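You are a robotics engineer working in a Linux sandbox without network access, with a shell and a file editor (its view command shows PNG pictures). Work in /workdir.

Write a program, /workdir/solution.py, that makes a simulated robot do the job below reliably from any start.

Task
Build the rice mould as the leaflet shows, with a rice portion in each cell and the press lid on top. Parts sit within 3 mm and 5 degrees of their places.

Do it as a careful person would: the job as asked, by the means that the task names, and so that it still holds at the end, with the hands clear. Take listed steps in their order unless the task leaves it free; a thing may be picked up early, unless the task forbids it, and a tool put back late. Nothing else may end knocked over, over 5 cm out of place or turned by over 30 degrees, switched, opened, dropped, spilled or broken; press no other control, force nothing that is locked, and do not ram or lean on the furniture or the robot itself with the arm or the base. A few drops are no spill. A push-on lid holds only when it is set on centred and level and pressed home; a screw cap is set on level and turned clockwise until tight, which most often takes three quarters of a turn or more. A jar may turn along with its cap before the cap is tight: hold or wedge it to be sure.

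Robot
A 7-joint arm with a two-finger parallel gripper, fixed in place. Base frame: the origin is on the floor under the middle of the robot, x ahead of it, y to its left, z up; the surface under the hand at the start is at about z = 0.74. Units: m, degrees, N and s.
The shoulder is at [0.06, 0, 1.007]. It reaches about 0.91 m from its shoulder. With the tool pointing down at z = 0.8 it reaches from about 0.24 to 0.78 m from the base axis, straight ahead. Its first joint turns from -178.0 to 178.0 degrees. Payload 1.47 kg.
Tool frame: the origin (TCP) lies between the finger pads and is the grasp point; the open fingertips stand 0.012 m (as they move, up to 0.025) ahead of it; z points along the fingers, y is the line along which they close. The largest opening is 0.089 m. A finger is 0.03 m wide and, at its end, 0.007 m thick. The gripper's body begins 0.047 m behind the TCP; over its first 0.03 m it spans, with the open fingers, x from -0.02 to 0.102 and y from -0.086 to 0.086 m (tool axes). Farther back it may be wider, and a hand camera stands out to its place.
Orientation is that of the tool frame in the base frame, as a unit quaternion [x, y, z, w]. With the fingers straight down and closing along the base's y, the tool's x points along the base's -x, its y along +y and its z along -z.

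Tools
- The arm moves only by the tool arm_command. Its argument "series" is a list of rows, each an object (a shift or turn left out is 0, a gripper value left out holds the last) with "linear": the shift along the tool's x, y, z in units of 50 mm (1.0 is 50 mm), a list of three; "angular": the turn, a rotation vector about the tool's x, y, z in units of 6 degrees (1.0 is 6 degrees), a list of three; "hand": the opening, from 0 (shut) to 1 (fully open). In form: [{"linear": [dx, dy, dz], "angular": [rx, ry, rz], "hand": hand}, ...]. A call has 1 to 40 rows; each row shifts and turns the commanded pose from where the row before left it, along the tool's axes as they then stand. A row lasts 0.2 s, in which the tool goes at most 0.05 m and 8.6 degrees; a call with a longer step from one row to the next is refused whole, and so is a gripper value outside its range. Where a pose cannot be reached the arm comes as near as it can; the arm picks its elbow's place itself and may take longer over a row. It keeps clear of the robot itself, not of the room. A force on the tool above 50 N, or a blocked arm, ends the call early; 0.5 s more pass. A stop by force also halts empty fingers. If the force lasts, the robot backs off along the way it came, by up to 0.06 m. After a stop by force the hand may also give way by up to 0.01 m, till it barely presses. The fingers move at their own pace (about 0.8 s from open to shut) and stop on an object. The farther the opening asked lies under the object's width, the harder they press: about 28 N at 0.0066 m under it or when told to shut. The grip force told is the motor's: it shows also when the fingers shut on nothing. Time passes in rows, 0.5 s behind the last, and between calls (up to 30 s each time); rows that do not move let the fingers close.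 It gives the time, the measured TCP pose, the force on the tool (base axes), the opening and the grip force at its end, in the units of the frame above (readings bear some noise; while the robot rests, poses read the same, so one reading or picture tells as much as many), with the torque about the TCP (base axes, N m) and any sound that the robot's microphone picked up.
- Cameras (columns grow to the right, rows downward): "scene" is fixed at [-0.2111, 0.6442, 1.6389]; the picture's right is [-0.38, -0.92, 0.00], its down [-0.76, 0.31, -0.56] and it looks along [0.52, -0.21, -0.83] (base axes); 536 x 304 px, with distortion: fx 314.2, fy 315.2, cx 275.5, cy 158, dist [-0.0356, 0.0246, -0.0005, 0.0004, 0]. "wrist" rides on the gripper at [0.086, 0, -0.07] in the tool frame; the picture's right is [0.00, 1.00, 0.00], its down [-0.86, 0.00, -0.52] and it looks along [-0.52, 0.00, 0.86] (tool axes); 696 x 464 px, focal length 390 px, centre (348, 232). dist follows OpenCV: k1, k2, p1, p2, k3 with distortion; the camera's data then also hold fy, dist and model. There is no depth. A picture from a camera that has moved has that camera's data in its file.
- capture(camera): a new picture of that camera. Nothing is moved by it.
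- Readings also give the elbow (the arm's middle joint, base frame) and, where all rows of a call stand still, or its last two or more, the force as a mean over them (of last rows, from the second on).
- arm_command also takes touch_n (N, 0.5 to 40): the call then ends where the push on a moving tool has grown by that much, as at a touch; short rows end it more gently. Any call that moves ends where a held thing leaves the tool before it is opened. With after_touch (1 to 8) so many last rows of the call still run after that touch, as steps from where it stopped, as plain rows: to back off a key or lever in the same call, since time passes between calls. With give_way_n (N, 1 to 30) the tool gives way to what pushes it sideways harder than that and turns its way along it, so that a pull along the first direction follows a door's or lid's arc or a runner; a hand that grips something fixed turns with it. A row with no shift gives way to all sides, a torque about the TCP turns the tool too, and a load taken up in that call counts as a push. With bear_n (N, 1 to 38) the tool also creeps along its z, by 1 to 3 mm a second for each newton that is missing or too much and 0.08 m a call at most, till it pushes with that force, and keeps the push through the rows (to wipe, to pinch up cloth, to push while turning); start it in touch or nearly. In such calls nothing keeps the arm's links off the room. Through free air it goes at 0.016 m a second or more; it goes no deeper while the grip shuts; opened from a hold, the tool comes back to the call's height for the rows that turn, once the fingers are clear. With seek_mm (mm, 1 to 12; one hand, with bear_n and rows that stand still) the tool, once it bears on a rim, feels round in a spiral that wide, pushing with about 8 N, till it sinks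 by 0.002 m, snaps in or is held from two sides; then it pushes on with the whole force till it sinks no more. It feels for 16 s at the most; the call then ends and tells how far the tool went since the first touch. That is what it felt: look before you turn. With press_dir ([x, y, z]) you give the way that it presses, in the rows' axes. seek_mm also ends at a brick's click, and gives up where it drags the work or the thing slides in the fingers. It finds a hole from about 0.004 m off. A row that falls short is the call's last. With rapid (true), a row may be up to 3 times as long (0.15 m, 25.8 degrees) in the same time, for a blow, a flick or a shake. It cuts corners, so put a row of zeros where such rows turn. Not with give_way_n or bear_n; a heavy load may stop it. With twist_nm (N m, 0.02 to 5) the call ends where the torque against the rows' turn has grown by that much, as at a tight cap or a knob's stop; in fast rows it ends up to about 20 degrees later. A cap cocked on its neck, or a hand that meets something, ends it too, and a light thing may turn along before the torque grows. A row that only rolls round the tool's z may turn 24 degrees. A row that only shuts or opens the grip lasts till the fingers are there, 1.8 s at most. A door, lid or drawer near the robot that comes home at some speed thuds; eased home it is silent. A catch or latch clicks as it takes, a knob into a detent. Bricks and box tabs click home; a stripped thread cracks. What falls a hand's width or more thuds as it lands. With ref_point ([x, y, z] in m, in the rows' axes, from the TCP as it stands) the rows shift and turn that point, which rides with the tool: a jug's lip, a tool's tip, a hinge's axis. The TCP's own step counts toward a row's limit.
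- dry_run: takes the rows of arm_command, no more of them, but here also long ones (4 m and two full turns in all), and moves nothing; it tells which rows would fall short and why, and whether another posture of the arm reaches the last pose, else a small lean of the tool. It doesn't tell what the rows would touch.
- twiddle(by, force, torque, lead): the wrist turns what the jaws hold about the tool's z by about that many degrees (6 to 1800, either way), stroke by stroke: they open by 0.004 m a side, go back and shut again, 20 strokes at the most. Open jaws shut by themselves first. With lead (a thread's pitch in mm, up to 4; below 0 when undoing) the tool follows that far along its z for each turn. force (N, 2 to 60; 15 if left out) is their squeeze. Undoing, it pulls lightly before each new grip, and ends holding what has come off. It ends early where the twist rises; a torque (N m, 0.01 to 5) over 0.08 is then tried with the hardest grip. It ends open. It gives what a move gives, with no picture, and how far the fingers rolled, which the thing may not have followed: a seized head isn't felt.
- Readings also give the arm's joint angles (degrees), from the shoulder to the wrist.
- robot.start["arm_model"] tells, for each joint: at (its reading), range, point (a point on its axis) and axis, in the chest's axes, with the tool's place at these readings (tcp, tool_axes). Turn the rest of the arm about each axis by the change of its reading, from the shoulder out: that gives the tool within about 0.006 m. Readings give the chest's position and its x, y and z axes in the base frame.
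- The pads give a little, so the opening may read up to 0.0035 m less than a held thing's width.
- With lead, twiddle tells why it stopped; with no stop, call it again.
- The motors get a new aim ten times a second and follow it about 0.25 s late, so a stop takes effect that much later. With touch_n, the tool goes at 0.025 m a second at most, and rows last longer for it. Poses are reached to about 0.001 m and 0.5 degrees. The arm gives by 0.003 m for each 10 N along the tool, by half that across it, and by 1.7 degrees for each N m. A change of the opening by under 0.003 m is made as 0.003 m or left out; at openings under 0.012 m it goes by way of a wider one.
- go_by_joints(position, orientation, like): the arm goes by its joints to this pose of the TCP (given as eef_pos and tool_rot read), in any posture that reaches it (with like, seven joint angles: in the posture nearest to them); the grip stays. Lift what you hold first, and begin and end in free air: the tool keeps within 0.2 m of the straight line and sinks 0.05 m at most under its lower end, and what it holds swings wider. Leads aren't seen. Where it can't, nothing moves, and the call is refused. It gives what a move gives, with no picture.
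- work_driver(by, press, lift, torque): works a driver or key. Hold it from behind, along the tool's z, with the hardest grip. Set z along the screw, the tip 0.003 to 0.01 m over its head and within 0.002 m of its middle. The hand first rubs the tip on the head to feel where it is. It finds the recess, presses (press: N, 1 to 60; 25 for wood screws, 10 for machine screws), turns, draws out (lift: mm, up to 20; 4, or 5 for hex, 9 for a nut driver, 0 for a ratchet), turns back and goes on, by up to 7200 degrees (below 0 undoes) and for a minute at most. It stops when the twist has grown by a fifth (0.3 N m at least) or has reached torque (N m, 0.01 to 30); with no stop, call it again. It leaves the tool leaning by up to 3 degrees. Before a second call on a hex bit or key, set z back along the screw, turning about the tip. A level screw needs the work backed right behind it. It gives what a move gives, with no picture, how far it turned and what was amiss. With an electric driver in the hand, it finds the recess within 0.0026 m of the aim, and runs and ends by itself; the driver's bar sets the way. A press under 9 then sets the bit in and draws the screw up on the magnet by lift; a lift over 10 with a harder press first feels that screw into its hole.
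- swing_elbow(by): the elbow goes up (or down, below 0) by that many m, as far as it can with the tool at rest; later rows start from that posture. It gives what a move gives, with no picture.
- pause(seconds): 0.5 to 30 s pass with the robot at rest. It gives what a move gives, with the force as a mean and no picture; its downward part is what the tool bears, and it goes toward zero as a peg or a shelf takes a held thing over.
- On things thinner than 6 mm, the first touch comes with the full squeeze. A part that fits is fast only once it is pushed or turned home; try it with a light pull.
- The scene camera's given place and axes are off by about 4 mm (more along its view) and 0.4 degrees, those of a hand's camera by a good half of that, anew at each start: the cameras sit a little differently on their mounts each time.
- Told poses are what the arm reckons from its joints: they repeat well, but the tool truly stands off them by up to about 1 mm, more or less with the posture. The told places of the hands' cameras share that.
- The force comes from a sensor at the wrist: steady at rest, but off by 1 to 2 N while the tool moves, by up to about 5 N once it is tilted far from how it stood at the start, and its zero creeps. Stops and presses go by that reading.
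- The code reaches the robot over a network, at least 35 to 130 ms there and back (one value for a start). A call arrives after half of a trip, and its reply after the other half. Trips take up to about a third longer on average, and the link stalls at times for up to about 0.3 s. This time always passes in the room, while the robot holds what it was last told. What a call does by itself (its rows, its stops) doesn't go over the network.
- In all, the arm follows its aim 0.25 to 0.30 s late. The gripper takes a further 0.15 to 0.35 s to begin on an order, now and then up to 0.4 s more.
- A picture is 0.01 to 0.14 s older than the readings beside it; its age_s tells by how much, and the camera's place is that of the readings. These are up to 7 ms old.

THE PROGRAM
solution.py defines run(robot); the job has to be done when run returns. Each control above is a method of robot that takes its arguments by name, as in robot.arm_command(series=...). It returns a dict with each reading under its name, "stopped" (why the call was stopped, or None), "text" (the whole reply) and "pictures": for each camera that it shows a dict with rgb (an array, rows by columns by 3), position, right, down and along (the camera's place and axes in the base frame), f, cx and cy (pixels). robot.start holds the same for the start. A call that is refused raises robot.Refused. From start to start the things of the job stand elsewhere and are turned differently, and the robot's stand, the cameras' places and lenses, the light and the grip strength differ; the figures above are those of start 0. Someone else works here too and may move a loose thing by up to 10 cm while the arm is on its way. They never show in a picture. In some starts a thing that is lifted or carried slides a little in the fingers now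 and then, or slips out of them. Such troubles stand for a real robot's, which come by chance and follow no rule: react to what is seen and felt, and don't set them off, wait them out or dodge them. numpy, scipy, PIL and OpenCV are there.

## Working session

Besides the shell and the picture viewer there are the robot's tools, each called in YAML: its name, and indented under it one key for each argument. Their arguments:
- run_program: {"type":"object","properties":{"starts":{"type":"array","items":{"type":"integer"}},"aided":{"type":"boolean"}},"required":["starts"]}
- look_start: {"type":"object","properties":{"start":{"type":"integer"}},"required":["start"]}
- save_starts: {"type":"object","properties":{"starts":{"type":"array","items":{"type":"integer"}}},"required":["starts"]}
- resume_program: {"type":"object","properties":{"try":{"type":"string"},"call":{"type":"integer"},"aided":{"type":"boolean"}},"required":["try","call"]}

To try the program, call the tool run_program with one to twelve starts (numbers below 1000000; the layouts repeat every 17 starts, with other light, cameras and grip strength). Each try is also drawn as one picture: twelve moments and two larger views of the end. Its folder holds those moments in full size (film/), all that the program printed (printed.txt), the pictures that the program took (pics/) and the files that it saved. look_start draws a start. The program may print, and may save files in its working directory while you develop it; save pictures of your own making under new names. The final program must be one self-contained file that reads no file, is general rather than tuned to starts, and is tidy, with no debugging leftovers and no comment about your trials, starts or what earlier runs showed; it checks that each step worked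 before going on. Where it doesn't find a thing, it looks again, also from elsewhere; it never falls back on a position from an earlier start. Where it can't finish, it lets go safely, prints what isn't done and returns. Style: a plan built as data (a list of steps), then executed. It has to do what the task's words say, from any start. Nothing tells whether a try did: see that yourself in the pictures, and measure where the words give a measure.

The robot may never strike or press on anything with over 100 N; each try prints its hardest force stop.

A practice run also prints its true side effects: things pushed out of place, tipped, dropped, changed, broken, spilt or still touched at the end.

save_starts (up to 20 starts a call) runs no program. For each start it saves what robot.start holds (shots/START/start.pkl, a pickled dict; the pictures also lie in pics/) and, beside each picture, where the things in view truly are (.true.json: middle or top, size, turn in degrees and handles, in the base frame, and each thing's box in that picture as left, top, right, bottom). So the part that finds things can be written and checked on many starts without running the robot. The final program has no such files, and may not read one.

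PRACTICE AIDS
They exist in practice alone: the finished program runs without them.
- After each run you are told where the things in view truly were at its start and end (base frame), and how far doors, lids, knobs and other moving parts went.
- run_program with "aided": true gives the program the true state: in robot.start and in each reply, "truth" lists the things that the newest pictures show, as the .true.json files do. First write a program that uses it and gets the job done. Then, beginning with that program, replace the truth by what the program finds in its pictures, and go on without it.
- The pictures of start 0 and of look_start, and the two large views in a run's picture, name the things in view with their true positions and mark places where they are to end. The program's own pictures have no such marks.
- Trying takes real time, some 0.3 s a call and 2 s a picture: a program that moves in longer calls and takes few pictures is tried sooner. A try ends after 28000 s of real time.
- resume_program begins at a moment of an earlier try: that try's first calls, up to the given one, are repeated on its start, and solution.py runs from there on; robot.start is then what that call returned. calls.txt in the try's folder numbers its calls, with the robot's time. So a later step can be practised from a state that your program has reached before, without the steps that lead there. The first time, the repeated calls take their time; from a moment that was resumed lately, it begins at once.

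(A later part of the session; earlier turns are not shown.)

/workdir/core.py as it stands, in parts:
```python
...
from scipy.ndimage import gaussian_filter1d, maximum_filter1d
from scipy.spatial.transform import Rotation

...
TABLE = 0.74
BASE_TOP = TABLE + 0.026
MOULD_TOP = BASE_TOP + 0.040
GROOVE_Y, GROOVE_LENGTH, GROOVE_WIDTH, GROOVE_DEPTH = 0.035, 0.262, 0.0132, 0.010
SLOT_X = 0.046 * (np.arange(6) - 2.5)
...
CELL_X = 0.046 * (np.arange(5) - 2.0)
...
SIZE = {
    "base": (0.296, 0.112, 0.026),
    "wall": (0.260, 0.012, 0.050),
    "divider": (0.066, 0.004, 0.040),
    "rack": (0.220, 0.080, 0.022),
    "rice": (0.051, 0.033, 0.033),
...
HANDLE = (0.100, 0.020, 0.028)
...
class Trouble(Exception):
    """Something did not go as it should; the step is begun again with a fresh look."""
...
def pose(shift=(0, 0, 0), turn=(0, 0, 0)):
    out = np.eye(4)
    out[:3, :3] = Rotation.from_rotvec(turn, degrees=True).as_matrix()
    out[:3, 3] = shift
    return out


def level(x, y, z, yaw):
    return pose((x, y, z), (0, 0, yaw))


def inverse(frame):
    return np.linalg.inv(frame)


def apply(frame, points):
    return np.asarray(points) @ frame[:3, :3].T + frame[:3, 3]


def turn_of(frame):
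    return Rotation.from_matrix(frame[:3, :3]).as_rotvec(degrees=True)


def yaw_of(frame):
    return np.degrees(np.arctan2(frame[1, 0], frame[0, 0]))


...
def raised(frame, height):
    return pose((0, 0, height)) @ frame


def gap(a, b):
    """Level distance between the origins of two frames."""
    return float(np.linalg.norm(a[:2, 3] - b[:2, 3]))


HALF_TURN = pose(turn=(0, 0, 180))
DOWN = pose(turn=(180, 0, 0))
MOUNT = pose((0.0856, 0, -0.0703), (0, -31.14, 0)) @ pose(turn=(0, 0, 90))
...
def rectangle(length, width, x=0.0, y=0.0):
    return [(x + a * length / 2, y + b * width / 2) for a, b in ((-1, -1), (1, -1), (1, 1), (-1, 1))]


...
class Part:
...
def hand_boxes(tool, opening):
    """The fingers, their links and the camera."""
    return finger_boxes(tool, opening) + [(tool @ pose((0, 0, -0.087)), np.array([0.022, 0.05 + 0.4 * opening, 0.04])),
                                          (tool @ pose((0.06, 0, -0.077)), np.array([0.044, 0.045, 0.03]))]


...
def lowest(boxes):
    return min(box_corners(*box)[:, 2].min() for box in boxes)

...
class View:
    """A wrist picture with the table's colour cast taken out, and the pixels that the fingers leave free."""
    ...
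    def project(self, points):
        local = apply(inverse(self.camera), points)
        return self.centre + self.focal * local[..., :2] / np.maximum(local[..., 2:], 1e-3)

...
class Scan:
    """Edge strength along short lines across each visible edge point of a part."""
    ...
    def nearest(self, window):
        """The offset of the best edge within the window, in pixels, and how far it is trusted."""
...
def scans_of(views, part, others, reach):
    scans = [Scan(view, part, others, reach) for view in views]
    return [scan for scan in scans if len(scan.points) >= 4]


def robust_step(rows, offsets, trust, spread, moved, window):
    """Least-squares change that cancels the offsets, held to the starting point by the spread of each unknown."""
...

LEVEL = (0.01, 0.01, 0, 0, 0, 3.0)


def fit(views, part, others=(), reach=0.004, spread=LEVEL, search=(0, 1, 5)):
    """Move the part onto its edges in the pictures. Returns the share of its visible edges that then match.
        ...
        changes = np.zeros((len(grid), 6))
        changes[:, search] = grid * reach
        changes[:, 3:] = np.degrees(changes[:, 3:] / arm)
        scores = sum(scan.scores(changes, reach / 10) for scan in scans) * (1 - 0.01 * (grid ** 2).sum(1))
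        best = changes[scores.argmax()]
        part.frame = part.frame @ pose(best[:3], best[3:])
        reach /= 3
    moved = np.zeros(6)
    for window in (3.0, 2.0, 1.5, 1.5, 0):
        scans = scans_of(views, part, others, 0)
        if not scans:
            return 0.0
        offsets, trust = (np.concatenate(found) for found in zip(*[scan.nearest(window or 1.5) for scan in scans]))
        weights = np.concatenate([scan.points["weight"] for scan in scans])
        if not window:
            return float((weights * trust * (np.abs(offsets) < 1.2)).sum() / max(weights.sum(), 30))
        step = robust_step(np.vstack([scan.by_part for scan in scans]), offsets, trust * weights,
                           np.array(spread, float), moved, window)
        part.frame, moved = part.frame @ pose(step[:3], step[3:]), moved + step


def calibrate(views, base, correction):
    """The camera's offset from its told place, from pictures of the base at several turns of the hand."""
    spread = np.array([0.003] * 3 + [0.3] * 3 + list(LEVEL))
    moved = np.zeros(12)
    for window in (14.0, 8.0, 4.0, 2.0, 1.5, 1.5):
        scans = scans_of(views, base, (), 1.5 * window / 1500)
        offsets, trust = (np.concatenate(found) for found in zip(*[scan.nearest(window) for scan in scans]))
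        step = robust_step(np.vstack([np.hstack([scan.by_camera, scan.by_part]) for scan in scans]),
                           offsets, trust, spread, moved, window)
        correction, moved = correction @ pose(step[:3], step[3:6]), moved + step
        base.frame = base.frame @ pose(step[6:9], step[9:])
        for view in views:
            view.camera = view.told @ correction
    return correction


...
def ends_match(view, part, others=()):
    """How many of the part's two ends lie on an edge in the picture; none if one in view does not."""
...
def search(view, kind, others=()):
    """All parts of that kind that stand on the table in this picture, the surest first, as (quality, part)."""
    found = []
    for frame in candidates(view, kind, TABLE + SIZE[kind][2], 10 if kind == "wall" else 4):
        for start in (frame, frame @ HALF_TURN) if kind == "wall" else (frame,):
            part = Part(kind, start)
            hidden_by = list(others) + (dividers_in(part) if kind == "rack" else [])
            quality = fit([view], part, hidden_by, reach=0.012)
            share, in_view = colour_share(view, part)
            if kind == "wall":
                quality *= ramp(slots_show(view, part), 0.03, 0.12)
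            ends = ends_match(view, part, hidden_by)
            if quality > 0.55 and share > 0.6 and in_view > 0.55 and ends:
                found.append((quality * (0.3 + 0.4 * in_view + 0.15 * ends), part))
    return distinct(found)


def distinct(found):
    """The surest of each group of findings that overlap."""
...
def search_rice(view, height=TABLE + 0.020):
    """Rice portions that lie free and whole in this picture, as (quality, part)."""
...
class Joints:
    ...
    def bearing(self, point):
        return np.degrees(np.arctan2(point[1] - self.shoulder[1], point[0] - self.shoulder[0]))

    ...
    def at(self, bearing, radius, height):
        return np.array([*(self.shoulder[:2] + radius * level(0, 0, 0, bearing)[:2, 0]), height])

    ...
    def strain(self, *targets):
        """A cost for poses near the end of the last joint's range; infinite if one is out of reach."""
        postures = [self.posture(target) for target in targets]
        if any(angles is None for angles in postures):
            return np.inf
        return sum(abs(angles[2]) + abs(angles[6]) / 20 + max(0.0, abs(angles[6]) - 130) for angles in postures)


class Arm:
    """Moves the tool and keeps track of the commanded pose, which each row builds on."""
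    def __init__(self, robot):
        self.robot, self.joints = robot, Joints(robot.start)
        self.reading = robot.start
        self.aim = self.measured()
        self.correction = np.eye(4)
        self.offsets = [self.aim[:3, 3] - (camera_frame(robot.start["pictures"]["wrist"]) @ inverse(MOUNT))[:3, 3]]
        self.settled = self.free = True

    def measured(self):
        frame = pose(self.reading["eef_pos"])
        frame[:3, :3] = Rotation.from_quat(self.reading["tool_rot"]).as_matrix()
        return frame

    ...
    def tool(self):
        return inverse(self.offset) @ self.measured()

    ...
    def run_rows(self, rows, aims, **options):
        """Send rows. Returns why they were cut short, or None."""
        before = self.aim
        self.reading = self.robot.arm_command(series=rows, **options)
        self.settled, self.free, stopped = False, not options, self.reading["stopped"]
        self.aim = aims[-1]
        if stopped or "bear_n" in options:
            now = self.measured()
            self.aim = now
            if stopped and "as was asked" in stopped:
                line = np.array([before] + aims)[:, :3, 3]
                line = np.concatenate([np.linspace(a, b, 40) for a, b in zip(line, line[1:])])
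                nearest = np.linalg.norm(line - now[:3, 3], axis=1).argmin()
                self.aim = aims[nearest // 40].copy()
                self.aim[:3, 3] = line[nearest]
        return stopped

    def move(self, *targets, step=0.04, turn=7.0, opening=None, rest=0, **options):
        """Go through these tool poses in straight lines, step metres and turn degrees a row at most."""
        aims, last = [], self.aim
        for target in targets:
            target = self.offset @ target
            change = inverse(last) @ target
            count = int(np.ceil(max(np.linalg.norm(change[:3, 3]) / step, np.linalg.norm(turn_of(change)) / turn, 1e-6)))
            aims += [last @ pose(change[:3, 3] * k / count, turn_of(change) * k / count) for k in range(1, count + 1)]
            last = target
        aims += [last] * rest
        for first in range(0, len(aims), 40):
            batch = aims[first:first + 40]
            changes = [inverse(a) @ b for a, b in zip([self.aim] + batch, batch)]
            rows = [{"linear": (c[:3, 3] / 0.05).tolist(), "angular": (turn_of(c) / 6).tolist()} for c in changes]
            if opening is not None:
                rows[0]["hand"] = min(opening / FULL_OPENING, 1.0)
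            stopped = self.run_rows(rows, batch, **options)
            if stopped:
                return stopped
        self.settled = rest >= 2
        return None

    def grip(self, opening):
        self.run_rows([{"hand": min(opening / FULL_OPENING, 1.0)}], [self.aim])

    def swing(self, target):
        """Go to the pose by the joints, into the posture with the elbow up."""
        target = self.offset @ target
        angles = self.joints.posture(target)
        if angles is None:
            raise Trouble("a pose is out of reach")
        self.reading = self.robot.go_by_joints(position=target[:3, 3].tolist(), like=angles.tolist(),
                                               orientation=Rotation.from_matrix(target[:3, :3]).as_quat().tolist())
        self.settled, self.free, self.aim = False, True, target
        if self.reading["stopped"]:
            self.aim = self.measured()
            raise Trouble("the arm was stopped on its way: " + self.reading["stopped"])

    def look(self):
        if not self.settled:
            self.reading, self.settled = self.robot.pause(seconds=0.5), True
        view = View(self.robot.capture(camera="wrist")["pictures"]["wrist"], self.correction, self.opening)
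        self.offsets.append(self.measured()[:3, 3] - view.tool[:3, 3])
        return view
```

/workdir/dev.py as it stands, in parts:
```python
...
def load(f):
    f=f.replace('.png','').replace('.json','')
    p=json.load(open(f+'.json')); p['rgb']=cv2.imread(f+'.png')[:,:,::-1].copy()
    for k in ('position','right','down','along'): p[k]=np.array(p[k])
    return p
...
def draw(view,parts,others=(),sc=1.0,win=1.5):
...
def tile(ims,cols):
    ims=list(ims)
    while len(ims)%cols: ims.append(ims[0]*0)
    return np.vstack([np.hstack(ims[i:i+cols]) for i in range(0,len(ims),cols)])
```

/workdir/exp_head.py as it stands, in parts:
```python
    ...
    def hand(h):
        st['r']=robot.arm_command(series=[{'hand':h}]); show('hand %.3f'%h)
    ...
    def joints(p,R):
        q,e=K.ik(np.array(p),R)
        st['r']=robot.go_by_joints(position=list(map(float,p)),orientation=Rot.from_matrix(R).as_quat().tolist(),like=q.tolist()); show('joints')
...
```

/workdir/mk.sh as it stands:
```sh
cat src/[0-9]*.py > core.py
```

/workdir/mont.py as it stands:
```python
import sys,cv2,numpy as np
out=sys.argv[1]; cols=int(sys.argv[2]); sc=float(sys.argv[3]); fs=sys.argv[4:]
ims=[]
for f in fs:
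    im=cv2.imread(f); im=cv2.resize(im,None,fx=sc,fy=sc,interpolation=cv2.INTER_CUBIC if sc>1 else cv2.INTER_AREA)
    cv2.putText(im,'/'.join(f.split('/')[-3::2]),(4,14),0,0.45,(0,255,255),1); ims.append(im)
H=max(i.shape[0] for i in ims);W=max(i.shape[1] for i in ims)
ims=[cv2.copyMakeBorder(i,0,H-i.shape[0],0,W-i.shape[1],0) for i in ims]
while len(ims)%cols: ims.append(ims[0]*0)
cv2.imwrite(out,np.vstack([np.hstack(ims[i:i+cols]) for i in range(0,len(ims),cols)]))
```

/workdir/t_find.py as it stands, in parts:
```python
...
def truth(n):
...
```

```bash
cd /workdir; python - <<'EOF'
s=open('src/30_view.py').read()
i=s.index('def calibrate(')
s=s[:i]+'''def calibrate(views, base):
    """The camera's offset from its told place, from pictures of the base at several turns of the hand."""
    spread = np.array([0.004] * 3 + [0.4] * 3 + list(LEVEL))
    marks = np.array([(x, y, 0) for x, y in rectangle(GROOVE_LENGTH / 2, SIZE["base"][1])])
    alone = [Part("base", base.frame) for _ in views]
    for view, part in zip(views, alone):
        view.camera = view.told
        if fit([view], part, reach=0.015, spread=LOOSE) < 0.7:
            raise Trouble("the base is not where it was")
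    pixels = [view.project(apply(part.frame, marks)) for view, part in zip(views, alone)]
    start, free = base.frame, spread > 0

    def misses(scaled):
        change = np.zeros(12)
        change[free] = scaled * spread[free]
        base.frame = start @ pose(change[6:9], change[9:])
        for view in views:
            view.camera = view.told @ pose(change[:3], change[3:6])
        return np.r_[np.ravel([view.project(apply(base.frame, marks)) for view in views]) - np.ravel(pixels), 0.5 * scaled]

    moved = np.zeros(12)
    first = least_squares(misses, np.zeros(free.sum())).x
    misses(first)
    moved[free] = first * spread[free]
    correction = pose(moved[:3], moved[3:6])
    for window in (3.0, 2.0, 1.5, 1.5):
        scans = scans_of(views, base, (), 0)
        offsets, trust = (np.concatenate(found) for found in zip(*[scan.nearest(window) for scan in scans]))
        step = robust_step(np.vstack([np.hstack([scan.by_camera, scan.by_part]) for scan in scans]),
                           offsets, trust, spread, moved, window)
        correction, moved = correction @ pose(step[:3], step[3:6]), moved + step
        base.frame = base.frame @ pose(step[6:9], step[9:])
        for view in views:
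            view.camera = view.told @ correction
    if min(match([view], base) for view in views) < 0.6:
        raise Trouble("the pictures of the base do not agree")
    return correction
'''
s=s.replace('''LEVEL = (0.01, 0.01, 0, 0, 0, 3.0)
''','''# How far a part's pose may give in a fit: shifts along and turns about its x, y and z.
LEVEL = (0.01, 0.01, 0, 0, 0, 3.0)
LOOSE = (0.01, 0.01, 0.005, 0.4, 0.4, 3.0)


def match(views, part, others=()):
    """The share of the part's visible edges that lie on edges in the pictures."""
    scans = scans_of(views, part, others, 0)
    if not scans:
        return 0.0
    offsets, trust = (np.concatenate(found) for found in zip(*[scan.nearest(1.5) for scan in scans]))
    weights = np.concatenate([scan.points["weight"] for scan in scans])
    return float((weights * trust * (np.abs(offsets) < 1.2)).sum() / max(weights.sum(), 30))
''')
s=s.replace('''    for window in (3.0, 2.0, 1.5, 1.5, 0):
        scans = scans_of(views, part, others, 0)
        if not scans:
            return 0.0
        offsets, trust = (np.concatenate(found) for found in zip(*[scan.nearest(window or 1.5) for scan in scans]))
        weights = np.concatenate([scan.points["weight"] for scan in scans])
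        if not window:
            return float((weights * trust * (np.abs(offsets) < 1.2)).sum() / max(weights.sum(), 30))
''','''    for window in (4.0, 3.0, 2.0, 1.5, 1.5):
        scans = scans_of(views, part, others, 0)
        if not scans:
            return 0.0
        offsets, trust = (np.concatenate(found) for found in zip(*[scan.nearest(window) for scan in scans]))
        weights = np.concatenate([scan.points["weight"] for scan in scans])
''')
s=s.replace('''        part.frame, moved = part.frame @ pose(step[:3], step[3:]), moved + step
''','''        part.frame, moved = part.frame @ pose(step[:3], step[3:]), moved + step
    return match(views, part, others)
''')
open('src/30_view.py','w').write(s)
s=open('src/10_head.py').read()
s=s.replace("from scipy.spatial","from scipy.optimize import least_squares\nfrom scipy.spatial")
open('src/10_head.py','w').write(s)
s=open('src/40_find.py').read()
s=s.replace("quality = fit([view], part, hidden_by, reach=0.012)","quality = fit([view], part, hidden_by, reach=0.012, spread=LOOSE)")
s=s.replace('''            if quality > 0.55 and share > 0.6 and in_view > 0.55 and ends:
''','''            if quality > 0.65 and share > 0.6 and in_view > 0.55 and ends and abs(part.frame[2, 3] - frame[2, 3]) < 0.012:
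                part.frame = level(*part.frame[:2, 3], frame[2, 3], yaw_of(part.frame))
''')
open('src/40_find.py','w').write(s)
EOF
sh mk.sh; python t_find.py $(ls runs/007_start*/pics/0*wrist.png | grep -v 000_) | sed 's/ rice([^)]*)//g'
cat > t_cal.py <<'EOF'
import core as C,dev,numpy as np,time
from t_find import truth
for run,ids,n in (('004_start8',(8,15,22),8),('004_start8',(8,12,15,19,22),8),('003_start5',(0,10,12),5)):
    vs=[C.View(dev.load(f'runs/{run}/pics/{i:03d}_wrist.png'),np.eye(4),0.0888) for i in ids]
    t=[t for t in truth(n) if t[0]=='base'][0]; b=C.Part('base',C.level(t[1][0]+.004,t[1][1]-.003,0.766,t[2]+1))
    t0=time.time(); c=C.calibrate(vs,b); print((c[:3,3]*1000).round(2),C.turn_of(c).round(3),[round(C.match([v],b),2) for v in vs],time.time()-t0)
EOF
python t_cal.py
```

```text
007_start0/pics/003_wrist.png MISS-rice(0.9) MISS-rice(0.9)  6.2s
007_start0/pics/007_wrist.png base(0.98,2,0) rack(0.61,3,0) lid(1.00,3,1)  7.2s
007_start0/pics/010_wrist.png rack(0.96,1,0) lid(0.98,8,1) lid!!!(0.60,257,6) wall(1.00,1,-0)  6.4s
007_start0/pics/014_wrist.png rack(0.98,3,0) wall(0.81,3,-0)  5.3s
007_start1/pics/003_wrist.png lid(0.68,5,0)  6.4s
007_start1/pics/007_wrist.png base(0.92,2,0) lid(1.00,1,0)  5.4s
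007_start1/pics/010_wrist.png rack(0.76,1,1) lid(0.98,2,0) lid!!!(0.76,228,-38) wall(1.00,2,1) wall(1.00,2,0)  6.4s
007_start1/pics/014_wrist.png rack(0.95,1,1) wall(1.00,1,1) wall(0.81,2,0)  6.3s
007_start10/pics/003_wrist.png rice!!!(0.75,8,5) MISS-rice(0.9) MISS-rice(0.9)  6.3s
007_start10/pics/007_wrist.png base(0.96,2,0) rack(0.66,2,0) MISS-rice(0.8)  6.1s
007_start10/pics/010_wrist.png base(1.00,2,0) MISS-rack(1.0) MISS-lid(0.8) wall(1.00,2,-0) wall(0.79,2,-0) rice!!!(0.81,387,-52)  5.0s
007_start10/pics/014_wrist.png rack(0.93,2,0) wall(1.00,1,-0)  6.2s
007_start12/pics/003_wrist.png  6.3s
007_start12/pics/007_wrist.png base(0.98,5,1) rack(0.68,7,1) lid(0.93,3,0) MISS-rice(0.9)  4.9s
007_start12/pics/010_wrist.png base(0.72,2,1) rack(0.80,5,1) lid(0.78,6,0) wall(1.00,4,1) wall(1.00,3,0)  6.1s
007_start12/pics/014_wrist.png rack(0.99,1,1) lid!!!(0.65,206,-4) wall(1.00,1,1) wall(1.00,1,0)  6.2s
007_start3/pics/003_wrist.png base(0.85,1,-0)  7.6s
007_start3/pics/007_wrist.png base(1.00,1,-1) rack(0.74,1,0) MISS-lid(0.8)  6.0s
007_start3/pics/010_wrist.png MISS-base(0.8) MISS-rack(1.0) lid(1.00,3,-0) wall(1.00,2,-0) MISS-rice(0.9)  6.3s
007_start3/pics/014_wrist.png rack(0.79,2,0) wall(1.00,2,-0)  6.3s
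007_start6/pics/003_wrist.png lid!!!(0.65,228,60)  6.4s
007_start6/pics/007_wrist.png base(0.99,4,-0) lid(0.84,4,0)  5.4s
007_start6/pics/011_wrist.png base(1.00,3,0) rack(0.95,4,0) MISS-lid(0.8) MISS-rice(0.9)  6.3s
007_start6/pics/014_wrist.png rack(0.99,3,1) wall(0.69,3,0)  6.3s
007_start7/pics/003_wrist.png base(0.89,2,-0) lid!!!(0.73,280,-72)  6.5s
007_start7/pics/007_wrist.png base(1.00,2,-0) wall(0.71,3,-1)  5.8s
007_start7/pics/010_wrist.png base(0.87,2,-0) rack(0.95,2,-1) lid!!!(0.76,323,-72) wall(1.00,3,-1) wall(0.73,3,0)  7.2s
007_start7/pics/014_wrist.png rack(0.97,2,-0) wall(0.83,2,-1) wall(0.72,2,0)  7.0s
007_start9/pics/003_wrist.png lid!!!(0.46,206,-5)  7.2s
007_start9/pics/007_wrist.png base(1.00,1,-0)  6.7s
007_start9/pics/010_wrist.png base(0.85,0,-0) rack(0.96,1,0)  6.7s
007_start9/pics/014_wrist.png rack(0.96,1,0)  7.2s
[ 0.18 -0.57 -1.32] [-0.039 -0.035 -0.039] [0.97, 0.99, 1.0] 0.5735788345336914
[ 0.07 -0.42 -1.44] [ 0.006 -0.012 -0.051] [1.0, 1.0, 0.99, 1.0, 1.0] 0.9513435363769531
[ 0.59  0.21 -2.99] [-0.021 -0.041 -0.284] [1.0, 1.0, 1.0] 0.22168946266174316
```

```bash
cd /workdir; cat > src/60_bench.py <<'EOF'

# ---------------------------------------------------------------- the work table

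def place_of(kind, index):
    """Where the leaflet puts a part, in the frame of the base."""
    height = MOULD_TOP - BASE_TOP
    if kind == "wall":
        return level(0, 0, 0, 180 * index) @ level(0, GROOVE_Y, height, 0)
    if kind == "divider":
        return level(SLOT_X[index], 0, height, 90)
    if kind == "rice":
        return level(CELL_X[index], 0, SIZE["rice"][2], 90)
    return level(0, 0, height + SIZE["lid"][2], 0)


def covers(part, point, margin=0.0):
    return bool(np.all(np.abs(apply(inverse(part.frame), point)[:2]) < np.array(SIZE[part.kind][:2]) / 2 + margin))


class Bench:
    """What is known to lie where, and the moves and looks that the steps are made of."""

    def __init__(self, robot):
        self.arm = Arm(robot)
        self.joints = self.arm.joints
        scene = robot.start["pictures"]["scene"]
        eye, along = np.array(scene["position"]), np.array(scene["along"])
        self.ahead = self.joints.bearing(eye + along * (TABLE - eye[2]) / along[2])
        self.base = None
        self.loose = []
        self.built = {}
        self.held = None

    def standing(self, but=None):
        """All parts known to be on the table or in the mould."""
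        parts = [part for part in self.loose if part is not but]
        if self.base:
            parts += [self.base] + [Part(kind, self.base.frame @ frame) for (kind, _), frame in self.built.items()]
        return parts

    def carried(self, tool):
        return [Part(self.held.kind, tool @ self.held.frame)] if self.held else []

    # Moving

    def above(self, tool):
        """The pose raised until the hand and its load pass over everything."""
        boxes = hand_boxes(tool, 0.03) + [box for part in self.carried(tool) for box in part.boxes()]
        top = MOULD_TOP + (SIZE["lid"][2] + HANDLE[2] if ("lid", 0) in self.built else 0)
        return raised(tool, max(0.0, top + 0.03 - lowest(boxes)))

    def drawn_in(self, tool):
        """The pose drawn back from the leaflet, which stands behind the parts."""
        point = tool[:3, 3]
        if point[2] > 1.08:
            return tool
        inside = self.joints.at(self.joints.bearing(point), min(self.joints.radius(point), 0.6), point[2])
        return pose(inside - point) @ tool

    def fly(self, target):
        arm, here = self.arm, self.arm.goal
        if gap(here, target) < 0.11 and np.linalg.norm(turn_of(inverse(here) @ target)) < 25:
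            return self.go(self.above(here), self.above(target), target)
        self.go(self.above(here), self.drawn_in(self.above(here)))
        arm.swing(self.drawn_in(self.above(target)))
        self.go(self.above(target), target)

    def go(self, *targets, **options):
        """Move through free air."""
        stopped = self.arm.move(*targets, step=0.03 if self.held else 0.04, **options)
        if stopped:
            raise Trouble("a move was stopped: " + stopped)

    # Looking

    def camera_at(self, bearing, radius, height, lean):
        return pose(self.joints.at(bearing, radius, height), (0, 0, bearing)) @ DOWN @ pose(turn=(0, lean, 0)) @ pose(-MOUNT[:3, 3])

    def findings(self, view, kind):
        found = search_rice(view) if kind == "rice" else search(view, kind)
        return [(quality, part) for quality, part in found
                if kind == "base" or not covers(self.base, part.frame[:3, 3], -0.01)]

    def survey(self, wanted):
        """Look over the table, from more and more places, until these numbers of parts are found."""
        found = {kind: [] for kind in wanted}
        for radius, height, lean, turns in SURVEY:
            for turn in turns:
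                missing = [kind for kind in wanted if sum(quality > 0.75 for quality, _ in found[kind]) < wanted[kind]]
                if missing:
                    self.fly(self.camera_at(self.ahead + turn, radius, height, lean))
                    view = self.arm.look()
                    for kind in missing:
                        found[kind] = distinct(found[kind] + self.findings(view, kind))
            if all(len(found[kind]) >= wanted[kind] for kind in wanted):
                break
        note("survey", {k: [round(q, 2) for q, _ in v] for k, v in found.items()})  #dev
        self.loose = [part for part in self.loose if part.kind not in wanted]
        return [part for kind in wanted for _, part in found[kind][:wanted[kind]]]
EOF
cat > src/05_dev.py <<'EOF'
EOF
rm src/05_dev.py
cat >> src/10_head.py <<'EOF'

# Rings of places from which the table is searched: camera radius, height, lean of the hand, turns from straight ahead.
SURVEY = [(0.56, 1.33, 35, (0, 28, -28)), (0.70, 1.15, 40, (18, -18, 0, 42, -42)), (0.42, 1.15, 28, (22, -22, 60, -60))]
CLOCK = [None]  #dev
def note(*a):  #dev
    print("%6.1f" % (CLOCK[0].reading["t"] if CLOCK[0] else 0), *a)  #dev
def show(f):  #dev
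    return "[%.2f %.2f %.2f | %.2f %.2f %.2f]" % (*(f[:3, 3] * 1000), *turn_of(f))  #dev
EOF
python - <<'EOF'
s=open('/workdir/src/50_arm.py').read()
s=s.replace("        self.settled = self.free = True\n","        self.settled = True\n        CLOCK[0] = self  #dev\n")
s=s.replace("self.settled, self.free, stopped = False, not options, self.reading[\"stopped\"]","self.settled, stopped = False, self.reading[\"stopped\"]")
s=s.replace("self.settled, self.free, self.aim = False, True, target","self.settled, self.aim = False, target")
s=s.replace("            count = int(np.ceil(max(np.linalg.norm(change[:3, 3]) / step, np.linalg.norm(turn_of(change)) / turn, 1e-6)))\n","            count = int(np.ceil(max(np.linalg.norm(change[:3, 3]) / step, np.linalg.norm(turn_of(change)) / turn) - 1e-6))\n")
s=s.replace("        self.settled = rest >= 2\n","        self.settled = self.settled or rest >= 2\n")
open('/workdir/src/50_arm.py','w').write(s)
EOF
cat > x_wall.py <<'EOF'

def measure_base(b):
    b.base, = b.survey({"base": 1})
    views=[]
    out=b.joints.bearing(b.base.frame[:3,3])
    for yaw,height,lean in ((0,0.27,15),(110,0.19,5),(-110,0.19,5)):
        T=pose(b.base.frame[:3,3],(0,0,out+yaw))@DOWN@pose(turn=(0,lean,0))@MOUNT@pose((0,0.03,-height/0.93))@inverse(MOUNT)
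        b.fly(T); views.append(b.arm.look()); note('aim-meas',show(inverse(b.arm.aim)@b.arm.measured()))
    b.arm.correction=calibrate(views,b.base)
    note('cal',show(b.arm.correction),show(b.base.frame))

def run(robot):
    b=Bench(robot); arm=b.arm
    measure_base(b)
    b.loose+=b.survey({"wall":2,"rack":1,"lid":1,"rice":5})
    wall=min((p for p in b.loose if p.kind=='wall'),key=lambda p:b.joints.radius(p.frame[:3,3]))
    opts=[(f,i) for f in (0,180) for i in (0,1)]
    G=lambda f: level(0,0,-0.008,f)@DOWN
    f,i=min(opts,key=lambda o:b.joints.strain(wall.frame@G(o[0]),b.base.frame@place_of('wall',o[1])@G(o[0])))
    g=G(f)
    b.fly(wall.frame@g@pose((0.06,0,-0.09))); v=arm.look()
    q=fit([v],wall,b.standing(wall),reach=0.012); note('wall',q,ends_match(v,wall),show(wall.frame))
    b.go(raised(wall.frame@g,0.04),opening=0.028)
    note(arm.move(wall.frame@g,step=0.005,touch_n=5)); arm.grip(0); note('grip',arm.opening,arm.reading['grasp_force'])
    b.loose.remove(wall); b.held=Part('wall',inverse(g))
    T=b.base.frame@place_of('wall',i)@g
    b.fly(T@pose((0.07,0,-0.03))); v=arm.look()
    w=b.carried(v.tool)[0]
    q=fit([v],w,reach=0.004,spread=(0.005,0.001,0.004,0.1,3,0.5),search=(0,2,4)); note('held',q,show(inverse(b.carried(v.tool)[0].frame)@w.frame)); b.held.frame=inverse(v.tool)@w.frame
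    old=b.base.frame; q=fit([v],b.base,[w],reach=0.004); note('base',q,show(inverse(old)@b.base.frame))
    T=b.base.frame@place_of('wall',i)@inverse(b.held.frame)
    b.go(raised(T,0.016)); v=arm.look()
    w=b.carried(v.tool)[0]; q=fit([v],w,reach=0.001,spread=(0.005,0.001,0.004,0.1,3,0.5),search=(0,2,4)); note('held',q,show(inverse(b.carried(v.tool)[0].frame)@w.frame))
    bb=Part('base',b.base.frame); q=fit([v],bb,[w],reach=0.004); note('base',q,show(inverse(b.base.frame)@bb.frame))
    P=b.base.frame@place_of('wall',i); H=inverse(b.held.frame)
    def st(tag,stopped):
        r=arm.reading; note(tag,show(inverse(P)@arm.tool@b.held.frame),np.round(r['wrist_force'],1),np.round(r['ft_torque'],2),(stopped or '')[:90])
    for dx,dy,dyaw in ((0,0,0),(0,0.5,0),(0,-0.5,0),(0,1,0),(0,-1,0),(0,1.6,0),(1,0,0),(-1,0,0),(2,0,0),(0,0,0.4),(0,0,-0.8)):
        Q=P@level(dx/1000,dy/1000,0,dyaw)
        b.go(raised(Q@H,0.022),raised(Q@H,0.013),rest=1); st('  hover %s'%((dx,dy,dyaw),),None)
        s=arm.move(raised(Q@H,-0.003),step=0.002,touch_n=4); st('  down',s)
        b.go(raised(arm.goal,0.018))
    v=arm.look(); bb=Part('base',b.base.frame); q=fit([v],bb,b.carried(v.tool),reach=0.004); note('base',q,show(inverse(b.base.frame)@bb.frame))
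    w=b.carried(v.tool)[0]; q=fit([v],w,reach=0.004,spread=(0.005,0.001,0.004,0.1,3,0.5),search=(0,2,4)); note('held',q,show(inverse(b.carried(v.tool)[0].frame)@w.frame))
EOF
sh mk.sh; cat core.py x_wall.py > solution.py; python -c "import solution"
```

```text
(no output)
```

run_program:
  starts: [5]

```text
start 5: the program ran to its end; ended at 154 s after 108 calls; force stops 0; side effects: md wall is still touched; picture: runs/008_start5/film.png
truly, at the start (base frame, m): mould base middle [0.46, 0.059, 0.753], turned -94.0 degrees; slotted wall middle [0.593, 0.335, 0.765], turned -87.0 degrees; slotted wall middle [0.659, 0.336, 0.765], turned 76.0 degrees; divider middle [0.348, 0.458, 0.772], turned -82.0 degrees; divider middle [0.353, 0.422, 0.772], turned -82.0 degrees; divider middle [0.358, 0.386, 0.772], turned -82.0 degrees; divider middle [0.363, 0.351, 0.772], turned -82.0 degrees; divider middle [0.368, 0.315, 0.772], turned -82.0 degrees; divider middle [0.373, 0.279, 0.772], turned -82.0 degrees; rice portion middle [0.389, -0.196, 0.76], turned -87.0 degrees; rice portion middle [0.393, -0.266, 0.76], turned -87.0 degrees; rice portion middle [0.396, -0.336, 0.76], turned -87.0 degrees; rice portion middle [0.473, -0.227, 0.76], turned -87.0 degrees; rice portion middle [0.476, -0.297, 0.76], turned -87.0 degrees; press lid middle [0.616, -0.055, 0.764], turned -79.0 degrees; divider rack middle [0.36, 0.369, 0.751], turned -82.0 degrees
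truly, at the end (base frame, m): mould base middle [0.46, 0.059, 0.753], turned -94.0 degrees; slotted wall middle [0.495, 0.057, 0.809], turned -95.0 degrees; slotted wall middle [0.659, 0.336, 0.765], turned 76.0 degrees; divider middle [0.348, 0.458, 0.772], turned -82.0 degrees; divider middle [0.353, 0.422, 0.772], turned -82.0 degrees; divider middle [0.358, 0.386, 0.772], turned -82.0 degrees; divider middle [0.363, 0.351, 0.772], turned -82.0 degrees; divider middle [0.368, 0.315, 0.772], turned -82.0 degrees; divider middle [0.373, 0.279, 0.772], turned -82.0 degrees; rice portion middle [0.389, -0.196, 0.76], turned -87.0 degrees; rice portion middle [0.393, -0.266, 0.76], turned -87.0 degrees; rice portion middle [0.396, -0.336, 0.76], turned -87.0 degrees; rice portion middle [0.473, -0.227, 0.76], turned -87.0 degrees; rice portion middle [0.476, -0.297, 0.76], turned -87.0 degrees; press lid middle [0.616, -0.055, 0.764], turned -79.0 degrees; red tray middle [0.434, -0.264, 0.745], turned -87.0 degrees
0.60 | -0.01 0.06 0.00] [-0.2  0.1  0. ] [-0.16  0.02 -0.03] stopped in row 8: the force on the tool changed by as much as was asked; the commanded pos
 124.5   hover (0, 1, 0) [-0.13 0.62 12.90 | 0.07 0.14 0.00] [-0.4  0.  -1. ] [ 0.01 -0.05  0.  ] 
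 126.0   down [-0.22 0.42 8.70 | 0.07 0.14 0.00] [-0.7 -0.2 -0.6] [-0.07 -0.02 -0.04] stopped in row 4: the force on the tool changed by as much as was asked; the commanded pos
 128.0   hover (0, -1, 0) [-0.51 -1.11 12.60 | 0.07 0.14 0.00] [-0.2  0.3 -1. ] [-0.04 -0.01  0.01] 
 130.4   down [-0.85 -0.53 0.50 | 0.07 0.14 0.00] [-0.7  0.   1.1] [-0.01 -0.01  0.02] stopped in row 8: the force on the tool changed by as much as was asked; the commanded pos
 132.4   hover (0, 1.6, 0) [-0.51 1.70 12.90 | 0.07 0.14 0.00] [ 0.  -0.4 -0.9] [0.06 0.   0.  ] 
 133.7   down [-0.57 1.09 9.30 | 0.07 0.14 0.00] [-0.8 -0.2  0. ] [-0.03  0.05 -0.05] stopped in row 4: the force on the tool changed by as much as was asked; the commanded pos
 135.7   hover (1, 0, 0) [0.79 0.29 13.40 | 0.07 0.14 0.00] [ 0.  -0.1 -1.2] [0.02 0.   0.  ] 
 138.1   down [0.41 0.06 0.50 | 0.07 0.14 0.00] [-0.4  0.  -0.2] [ 0.11  0.06 -0.01] stopped in row 8: the force on the tool changed by as much as was asked; the commanded pos
 140.1   hover (-1, 0, 0) [-1.76 -0.40 12.80 | 0.07 0.14 0.00] [ 0.2  0.  -1.2] [0.   0.03 0.01] 
 141.6   down [-1.32 0.44 8.40 | 0.07 0.14 0.00] [-0.3 -0.5  0. ] [ 0.09 -0.01  0.02] stopped in row 5: the force on the tool changed by as much as was asked; the commanded pos
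 143.7   hover (2, 0, 0) [0.85 -0.51 13.40 | 0.07 0.14 0.00] [-0.2  0.  -0.8] [ 0.   -0.03  0.01] 
 145.5   down [0.26 -0.44 4.10 | -0.02 0.22 0.00] [ 0.1  0.8 -1.5] [0.06 0.01 0.  ] stopped in row 6: the force on the tool changed by as much as was asked; the commanded pos
 147.5   hover (0, 0, 0.4) [-0.87 -0.24 13.30 | 0.07 0.14 0.57] [-0.1  0.2 -0.9] [-0.02 -0.01  0.  ] 
 149.2   down [-1.02 -0.12 8.00 | -0.08 -0.19 0.33] [-0.2 -0.2 -0.9] [ 0.02 -0.03  0.  ] stopped in row 5: the force on the tool changed by as much as was asked; the commanded pos
 151.1   hover (0, 0, -0.8) [-0.88 0.60 12.60 | -0.09 -0.19 -0.73] [ 0.  -0.2 -1. ] [0.04 0.   0.  ] 
 152.5   down [-1.56 0.35 9.70 | -0.09 -0.19 -0.73] [ 0.   0.1 -1.5] [-0.02  0.01  0.  ] stopped in row 4: the force on the tool changed by as much as was asked; the commanded pos
 154.4 base 0.6907894736842105 [-0.00 0.43 0.00 | 0.00 0.00 -0.01]
 154.4 held 0.9622641509433962 [-0.12 0.04 0.31 | 0.00 -0.09 0.13]
```

```bash
cd /workdir; cut -c1-150 runs/008_start5/printed.txt | head -24; cat runs/008_start5/calls.txt | head -60 | cut -c1-150 | tail -32; python mont.py v/a.png 3 0.8 runs/008_start5/pics/0*wrist.png
```

```text
   4.3 survey {'base': [1.0]}
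   9.0 aim-meas [0.10 0.00 -0.13 | -0.33 0.07 0.00]
  13.0 aim-meas [-0.08 -0.00 -0.42 | 0.04 0.03 0.26]
  19.0 aim-meas [0.24 0.32 0.27 | -0.23 -0.01 -0.03]
  19.0 cal [-0.76 -0.54 -3.55 | -0.13 0.11 -0.20] [460.41 59.24 766.00 | 0.00 0.00 85.77]
  93.3 survey {'wall': [np.float64(1.0), np.float64(1.0)], 'rack': [0.9], 'lid': [0.8], 'rice': [np.float64(0.97), np.float64(0.96), np.float64(0.95),
  98.0 wall 1.0 2 [592.81 334.83 790.00 | 0.00 0.00 -87.50]
 102.0 None
 103.5 grip 0.0119 27.8
 108.6 held 1.0 [-0.28 -0.04 0.04 | 0.00 -0.27 0.04]
 108.6 base 0.7222222222222222 [-0.00 -0.30 0.00 | 0.00 0.00 0.06]
 110.9 held 0.9622641509433962 [-0.04 0.02 0.04 | 0.00 0.10 0.01]
 110.9 base 0.6778523489932886 [-0.00 0.40 0.00 | 0.00 0.00 0.01]
 112.2   hover (0, 0, 0) [0.20 0.15 12.90 | 0.07 0.14 0.08] [-0.1 -0.1 -0.9] [ 0.02 -0.01  0.  ] 
 114.5   down [-0.23 0.13 0.30 | -0.01 -0.11 0.00] [-1.1 -0.1  1.9] [-0.22  0.1  -0.14] stopped in row 8: the force on the tool changed by as much as 
 116.5   hover (0, 0.5, 0) [-0.33 0.61 13.10 | 0.07 0.14 0.00] [-0.1  0.  -1. ] [ 0.   -0.02  0.  ] 
 118.0   down [-0.43 0.41 8.80 | -0.01 0.06 -0.08] [-0.6 -0.1 -0.2] [0.06 0.01 0.  ] stopped in row 5: the force on the tool changed by as much as was
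 120.1   hover (0, -0.5, 0) [-0.37 -0.30 12.80 | 0.07 0.14 0.00] [-0.1 -0.1 -1.1] [ 0.02 -0.01  0.  ] 
 122.6   down [-0.51 0.11 0.60 | -0.01 0.06 0.00] [-0.2  0.1  0. ] [-0.16  0.02 -0.03] stopped in row 8: the force on the tool changed by as much as w
 124.5   hover (0, 1, 0) [-0.13 0.62 12.90 | 0.07 0.14 0.00] [-0.4  0.  -1. ] [ 0.01 -0.05  0.  ] 
 126.0   down [-0.22 0.42 8.70 | 0.07 0.14 0.00] [-0.7 -0.2 -0.6] [-0.07 -0.02 -0.04] stopped in row 4: the force on the tool changed by as much as wa
 128.0   hover (0, -1, 0) [-0.51 -1.11 12.60 | 0.07 0.14 0.00] [-0.2  0.3 -1. ] [-0.04 -0.01  0.01] 
 130.4   down [-0.85 -0.53 0.50 | 0.07 0.14 0.00] [-0.7  0.   1.1] [-0.01 -0.01  0.02] stopped in row 8: the force on the tool changed by as much as w
 132.4   hover (0, 1.6, 0) [-0.51 1.70 12.90 | 0.07 0.14 0.00] [ 0.  -0.4 -0.9] [0.06 0.   0.  ] 
29 52.2 s pause
30 52.3 s capture
31 54.3 s arm_command
32 56.2 s go_by_joints
33 58.0 s arm_command
34 59.1 s pause
35 59.1 s capture
36 62.0 s arm_command
37 64.3 s go_by_joints
38 66.1 s arm_command
39 67.2 s pause
40 67.2 s capture
41 70.2 s arm_command
42 72.2 s go_by_joints
43 73.2 s arm_command
44 74.2 s pause
45 74.3 s capture
46 76.6 s arm_command
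47 79.1 s go_by_joints
48 80.1 s pause
49 80.2 s capture
50 83.5 s go_by_joints
51 84.6 s pause
52 84.6 s capture
53 87.0 s go_by_joints
54 88.1 s pause
55 88.1 s capture
56 92.0 s go_by_joints
57 93.3 s pause
58 93.3 s capture
59 96.0 s go_by_joints
60 97.0 s arm_command
```

View /workdir/v/a.png

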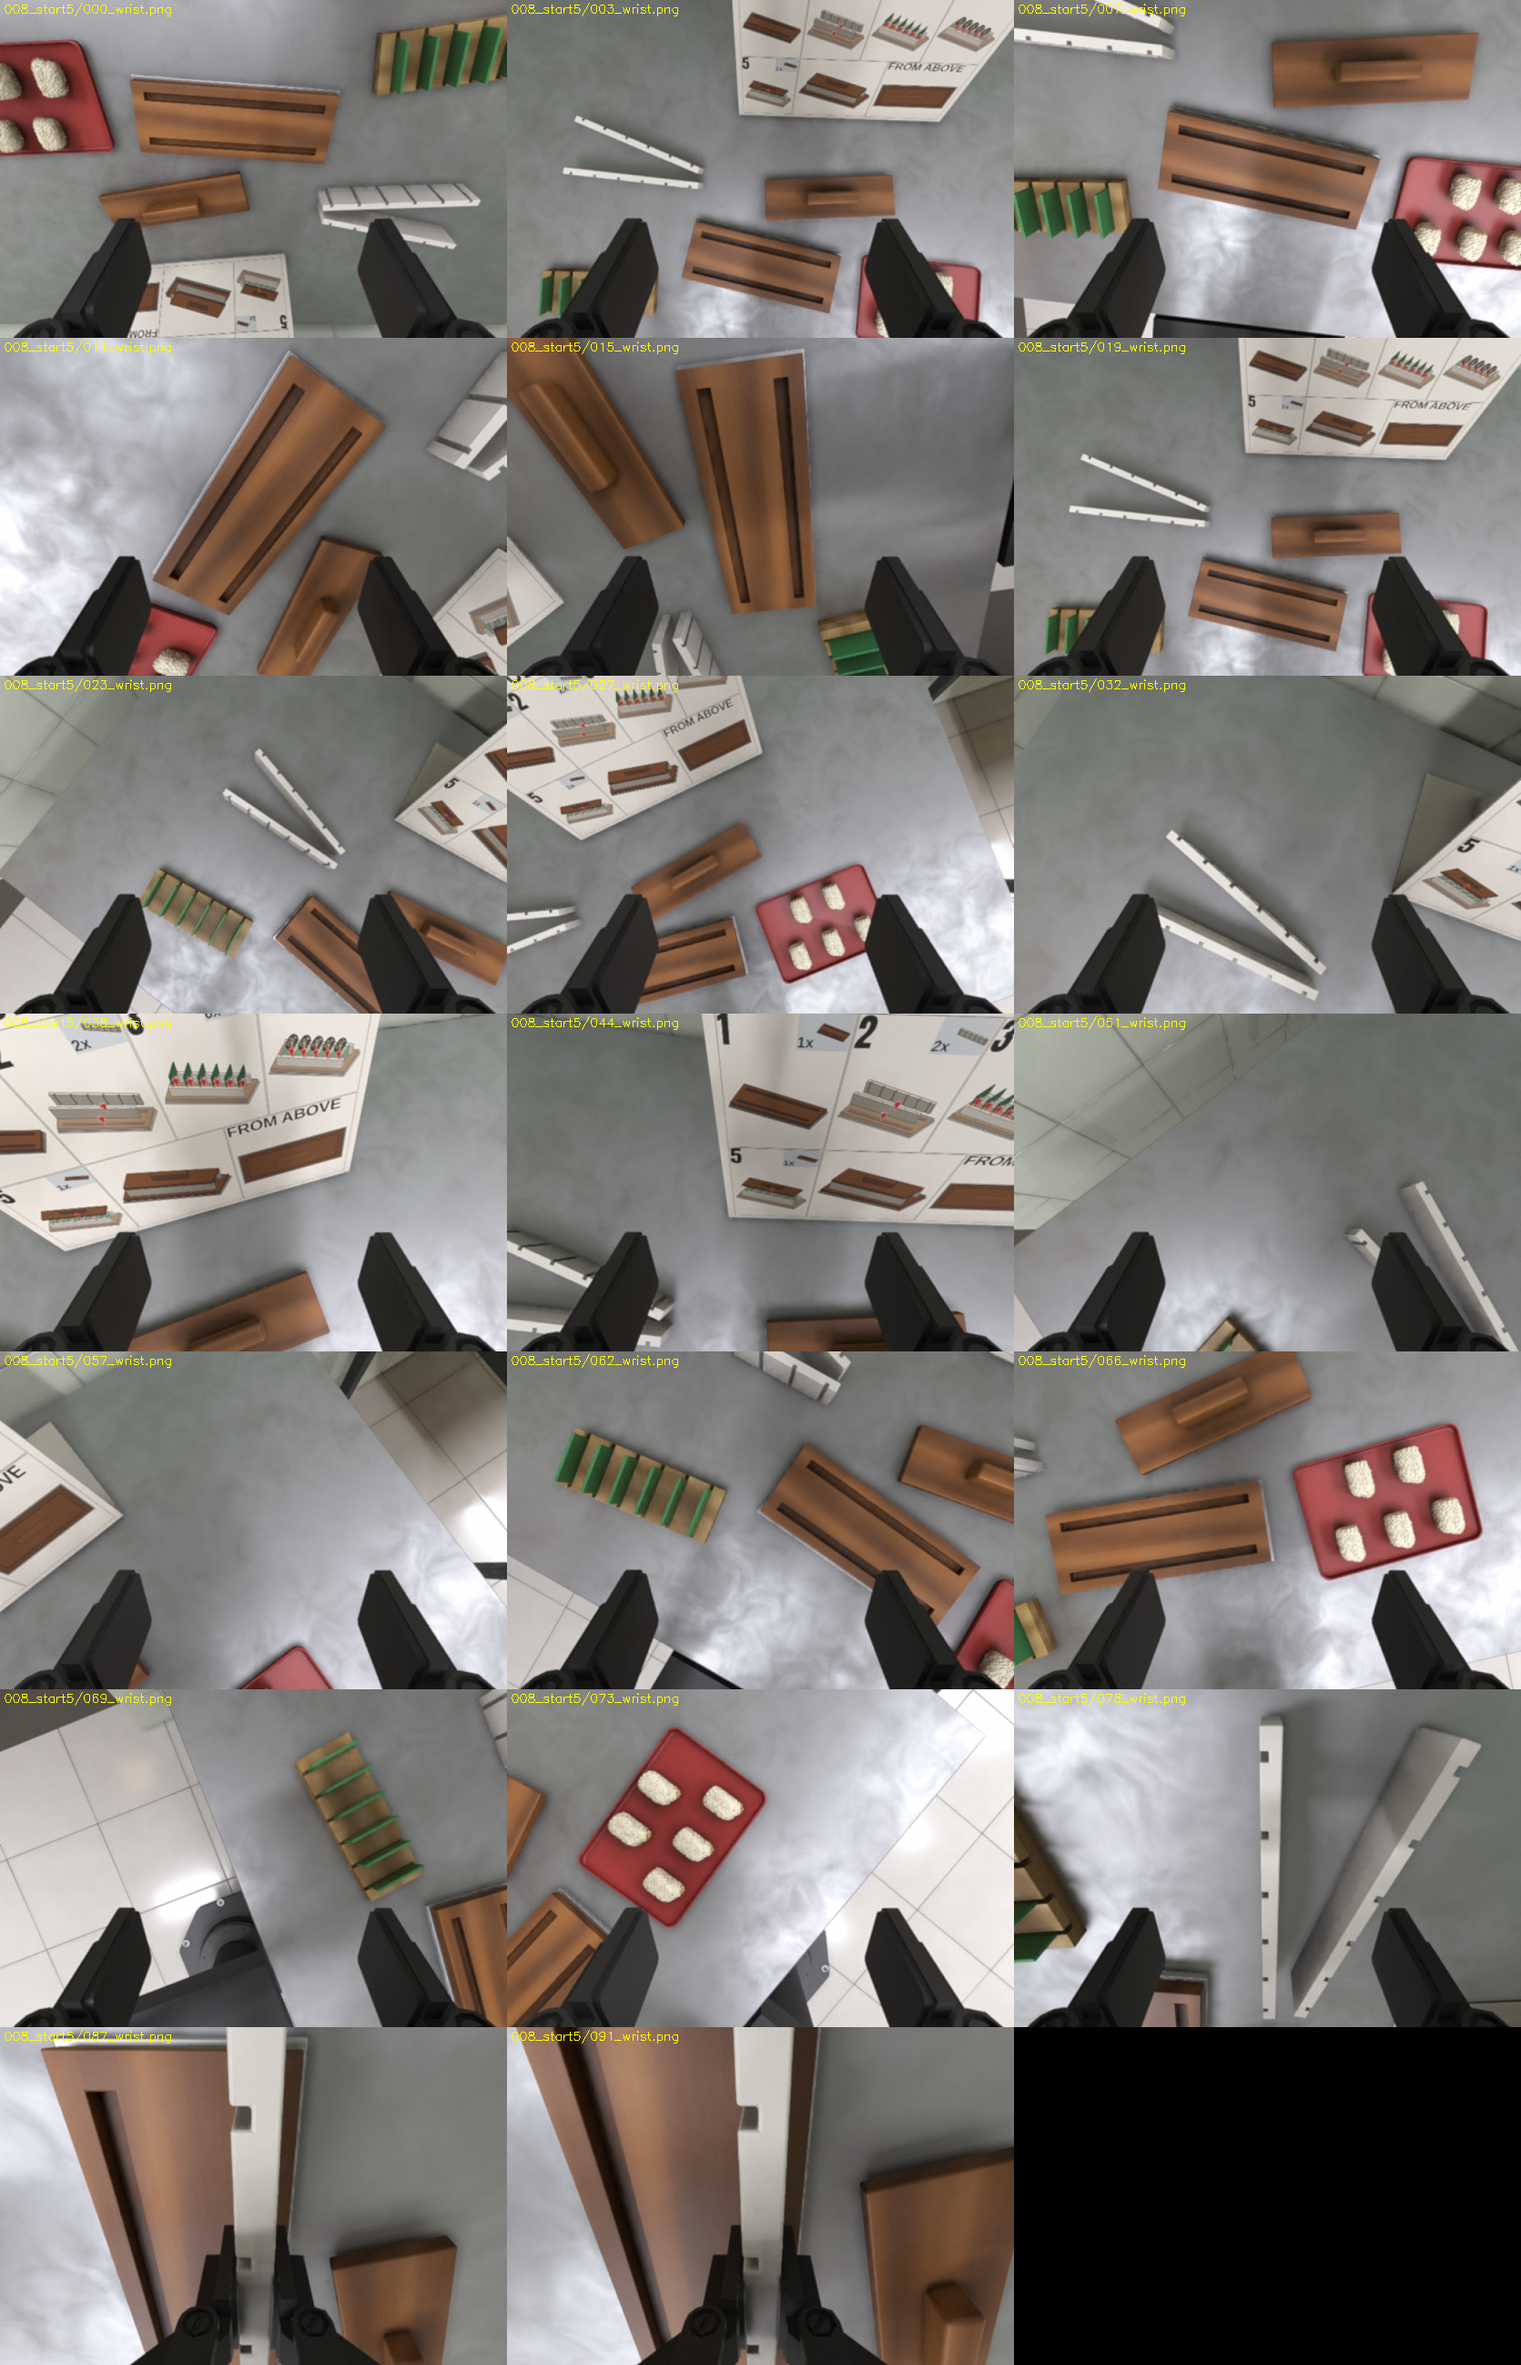

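```bash
cd /workdir; cat > t_h.py <<'EOF'
from core import *
import dev
R='runs/008_start5/pics/'
vs=[View(dev.load(R+f'{i:03d}_wrist.png'),np.eye(4),0.0888) for i in (7,11,15)]
base=Part('base',level(0.4604,0.0592,0.766,85.77)); c=calibrate(vs,base); print(show(c))
for v in vs:
    b=Part('base',base.frame); q=fit([v],b,reach=0.001); print(q,show(inverse(base.frame)@b.frame))
ims=[]
for i in (87,91):
    v=View(dev.load(R+f'{i:03d}_wrist.png'),c,0.012)
    w=Part('wall',v.tool@inverse(level(0,0,-0.008,0)@DOWN)); w2=Part('wall',w.frame@HALF_TURN)
    q=[fit([v],p,reach=0.004,spread=(0.005,0.001,0.004,0.1,3,0.5),search=(0,2,4)) for p in (w,w2)]; w=(w,w2)[int(np.argmax(q))]
    b=Part('base',base.frame); print(q,fit([v],b,[w],reach=0.001),show(inverse(base.frame)@b.frame))
    b=Part('base',base.frame); s=Scan(v,b,[w],0); o,t=s.nearest(3)
    for y in np.unique(s.points['at'][:,1].round(4)):
        m=(s.points['at'][:,1].round(4)==y)
        if m.sum()>5: print('  y',y,m.sum(),np.round(o[m][::4],1),t[m].mean().round(2))
    ims.append(dev.draw(v,[w,b],[w],sc=1.4))
cv2.imwrite('v/a.png',dev.tile(ims,2))
EOF
python t_h.py
```

```text
[-0.76 -0.54 -3.55 | -0.13 0.11 -0.20]
1.0 [0.02 0.04 0.00 | 0.00 0.00 -0.01]
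1.0 [0.10 -0.01 0.00 | 0.00 0.00 -0.01]
0.9989675297969468 [-0.09 -0.01 0.00 | 0.00 0.00 0.02]
[0.46032297911238973, 1.0] 0.7222222222222222 [-0.01 -0.30 0.00 | 0.00 0.00 0.06]
  y -0.056 23 [0.1 0.3 0.1 0.4 0.3 0.4] 1.0
  y 0.0284 35 [-1.8 -1.5 -1.5 -1.2 -1.2 -1.5 -1.3 -1.1 -0.9] 1.0
  y 0.0416 35 [-0.8 -0.8 -0.8 -0.9 -0.9 -0.8 -0.9 -1.  -1.3] 1.0
  y 0.056 45 [-0.7 -0.8 -0.7 -0.8 -0.7 -0.6 -0.6 -0.6 -0.5 -0.5 -0.4 -0.5] 1.0
[0.4140540501375222, 0.9622641509433962] 0.6778523489932886 [0.00 0.10 0.00 | 0.00 0.00 0.06]
  y -0.056 26 [-0.6 -0.5 -0.7 -0.7 -0.8 -0.8 -0.9] 1.0
  y 0.0284 37 [-1.1 -1.  -0.4 -0.1 -0.1  0.1 -0.3 -0.4 -0.4 -0.4] 1.0
  y 0.0416 39 [-1.7 -1.7 -1.8 -1.9 -1.9 -2.  -2.3 -2.3 -2.7 -3. ] 1.0
  y 0.056 46 [0.3 0.3 0.3 0.2 0.2 0.3 0.2 0.1 0.1 0.1 0.1 0.1] 1.0
```

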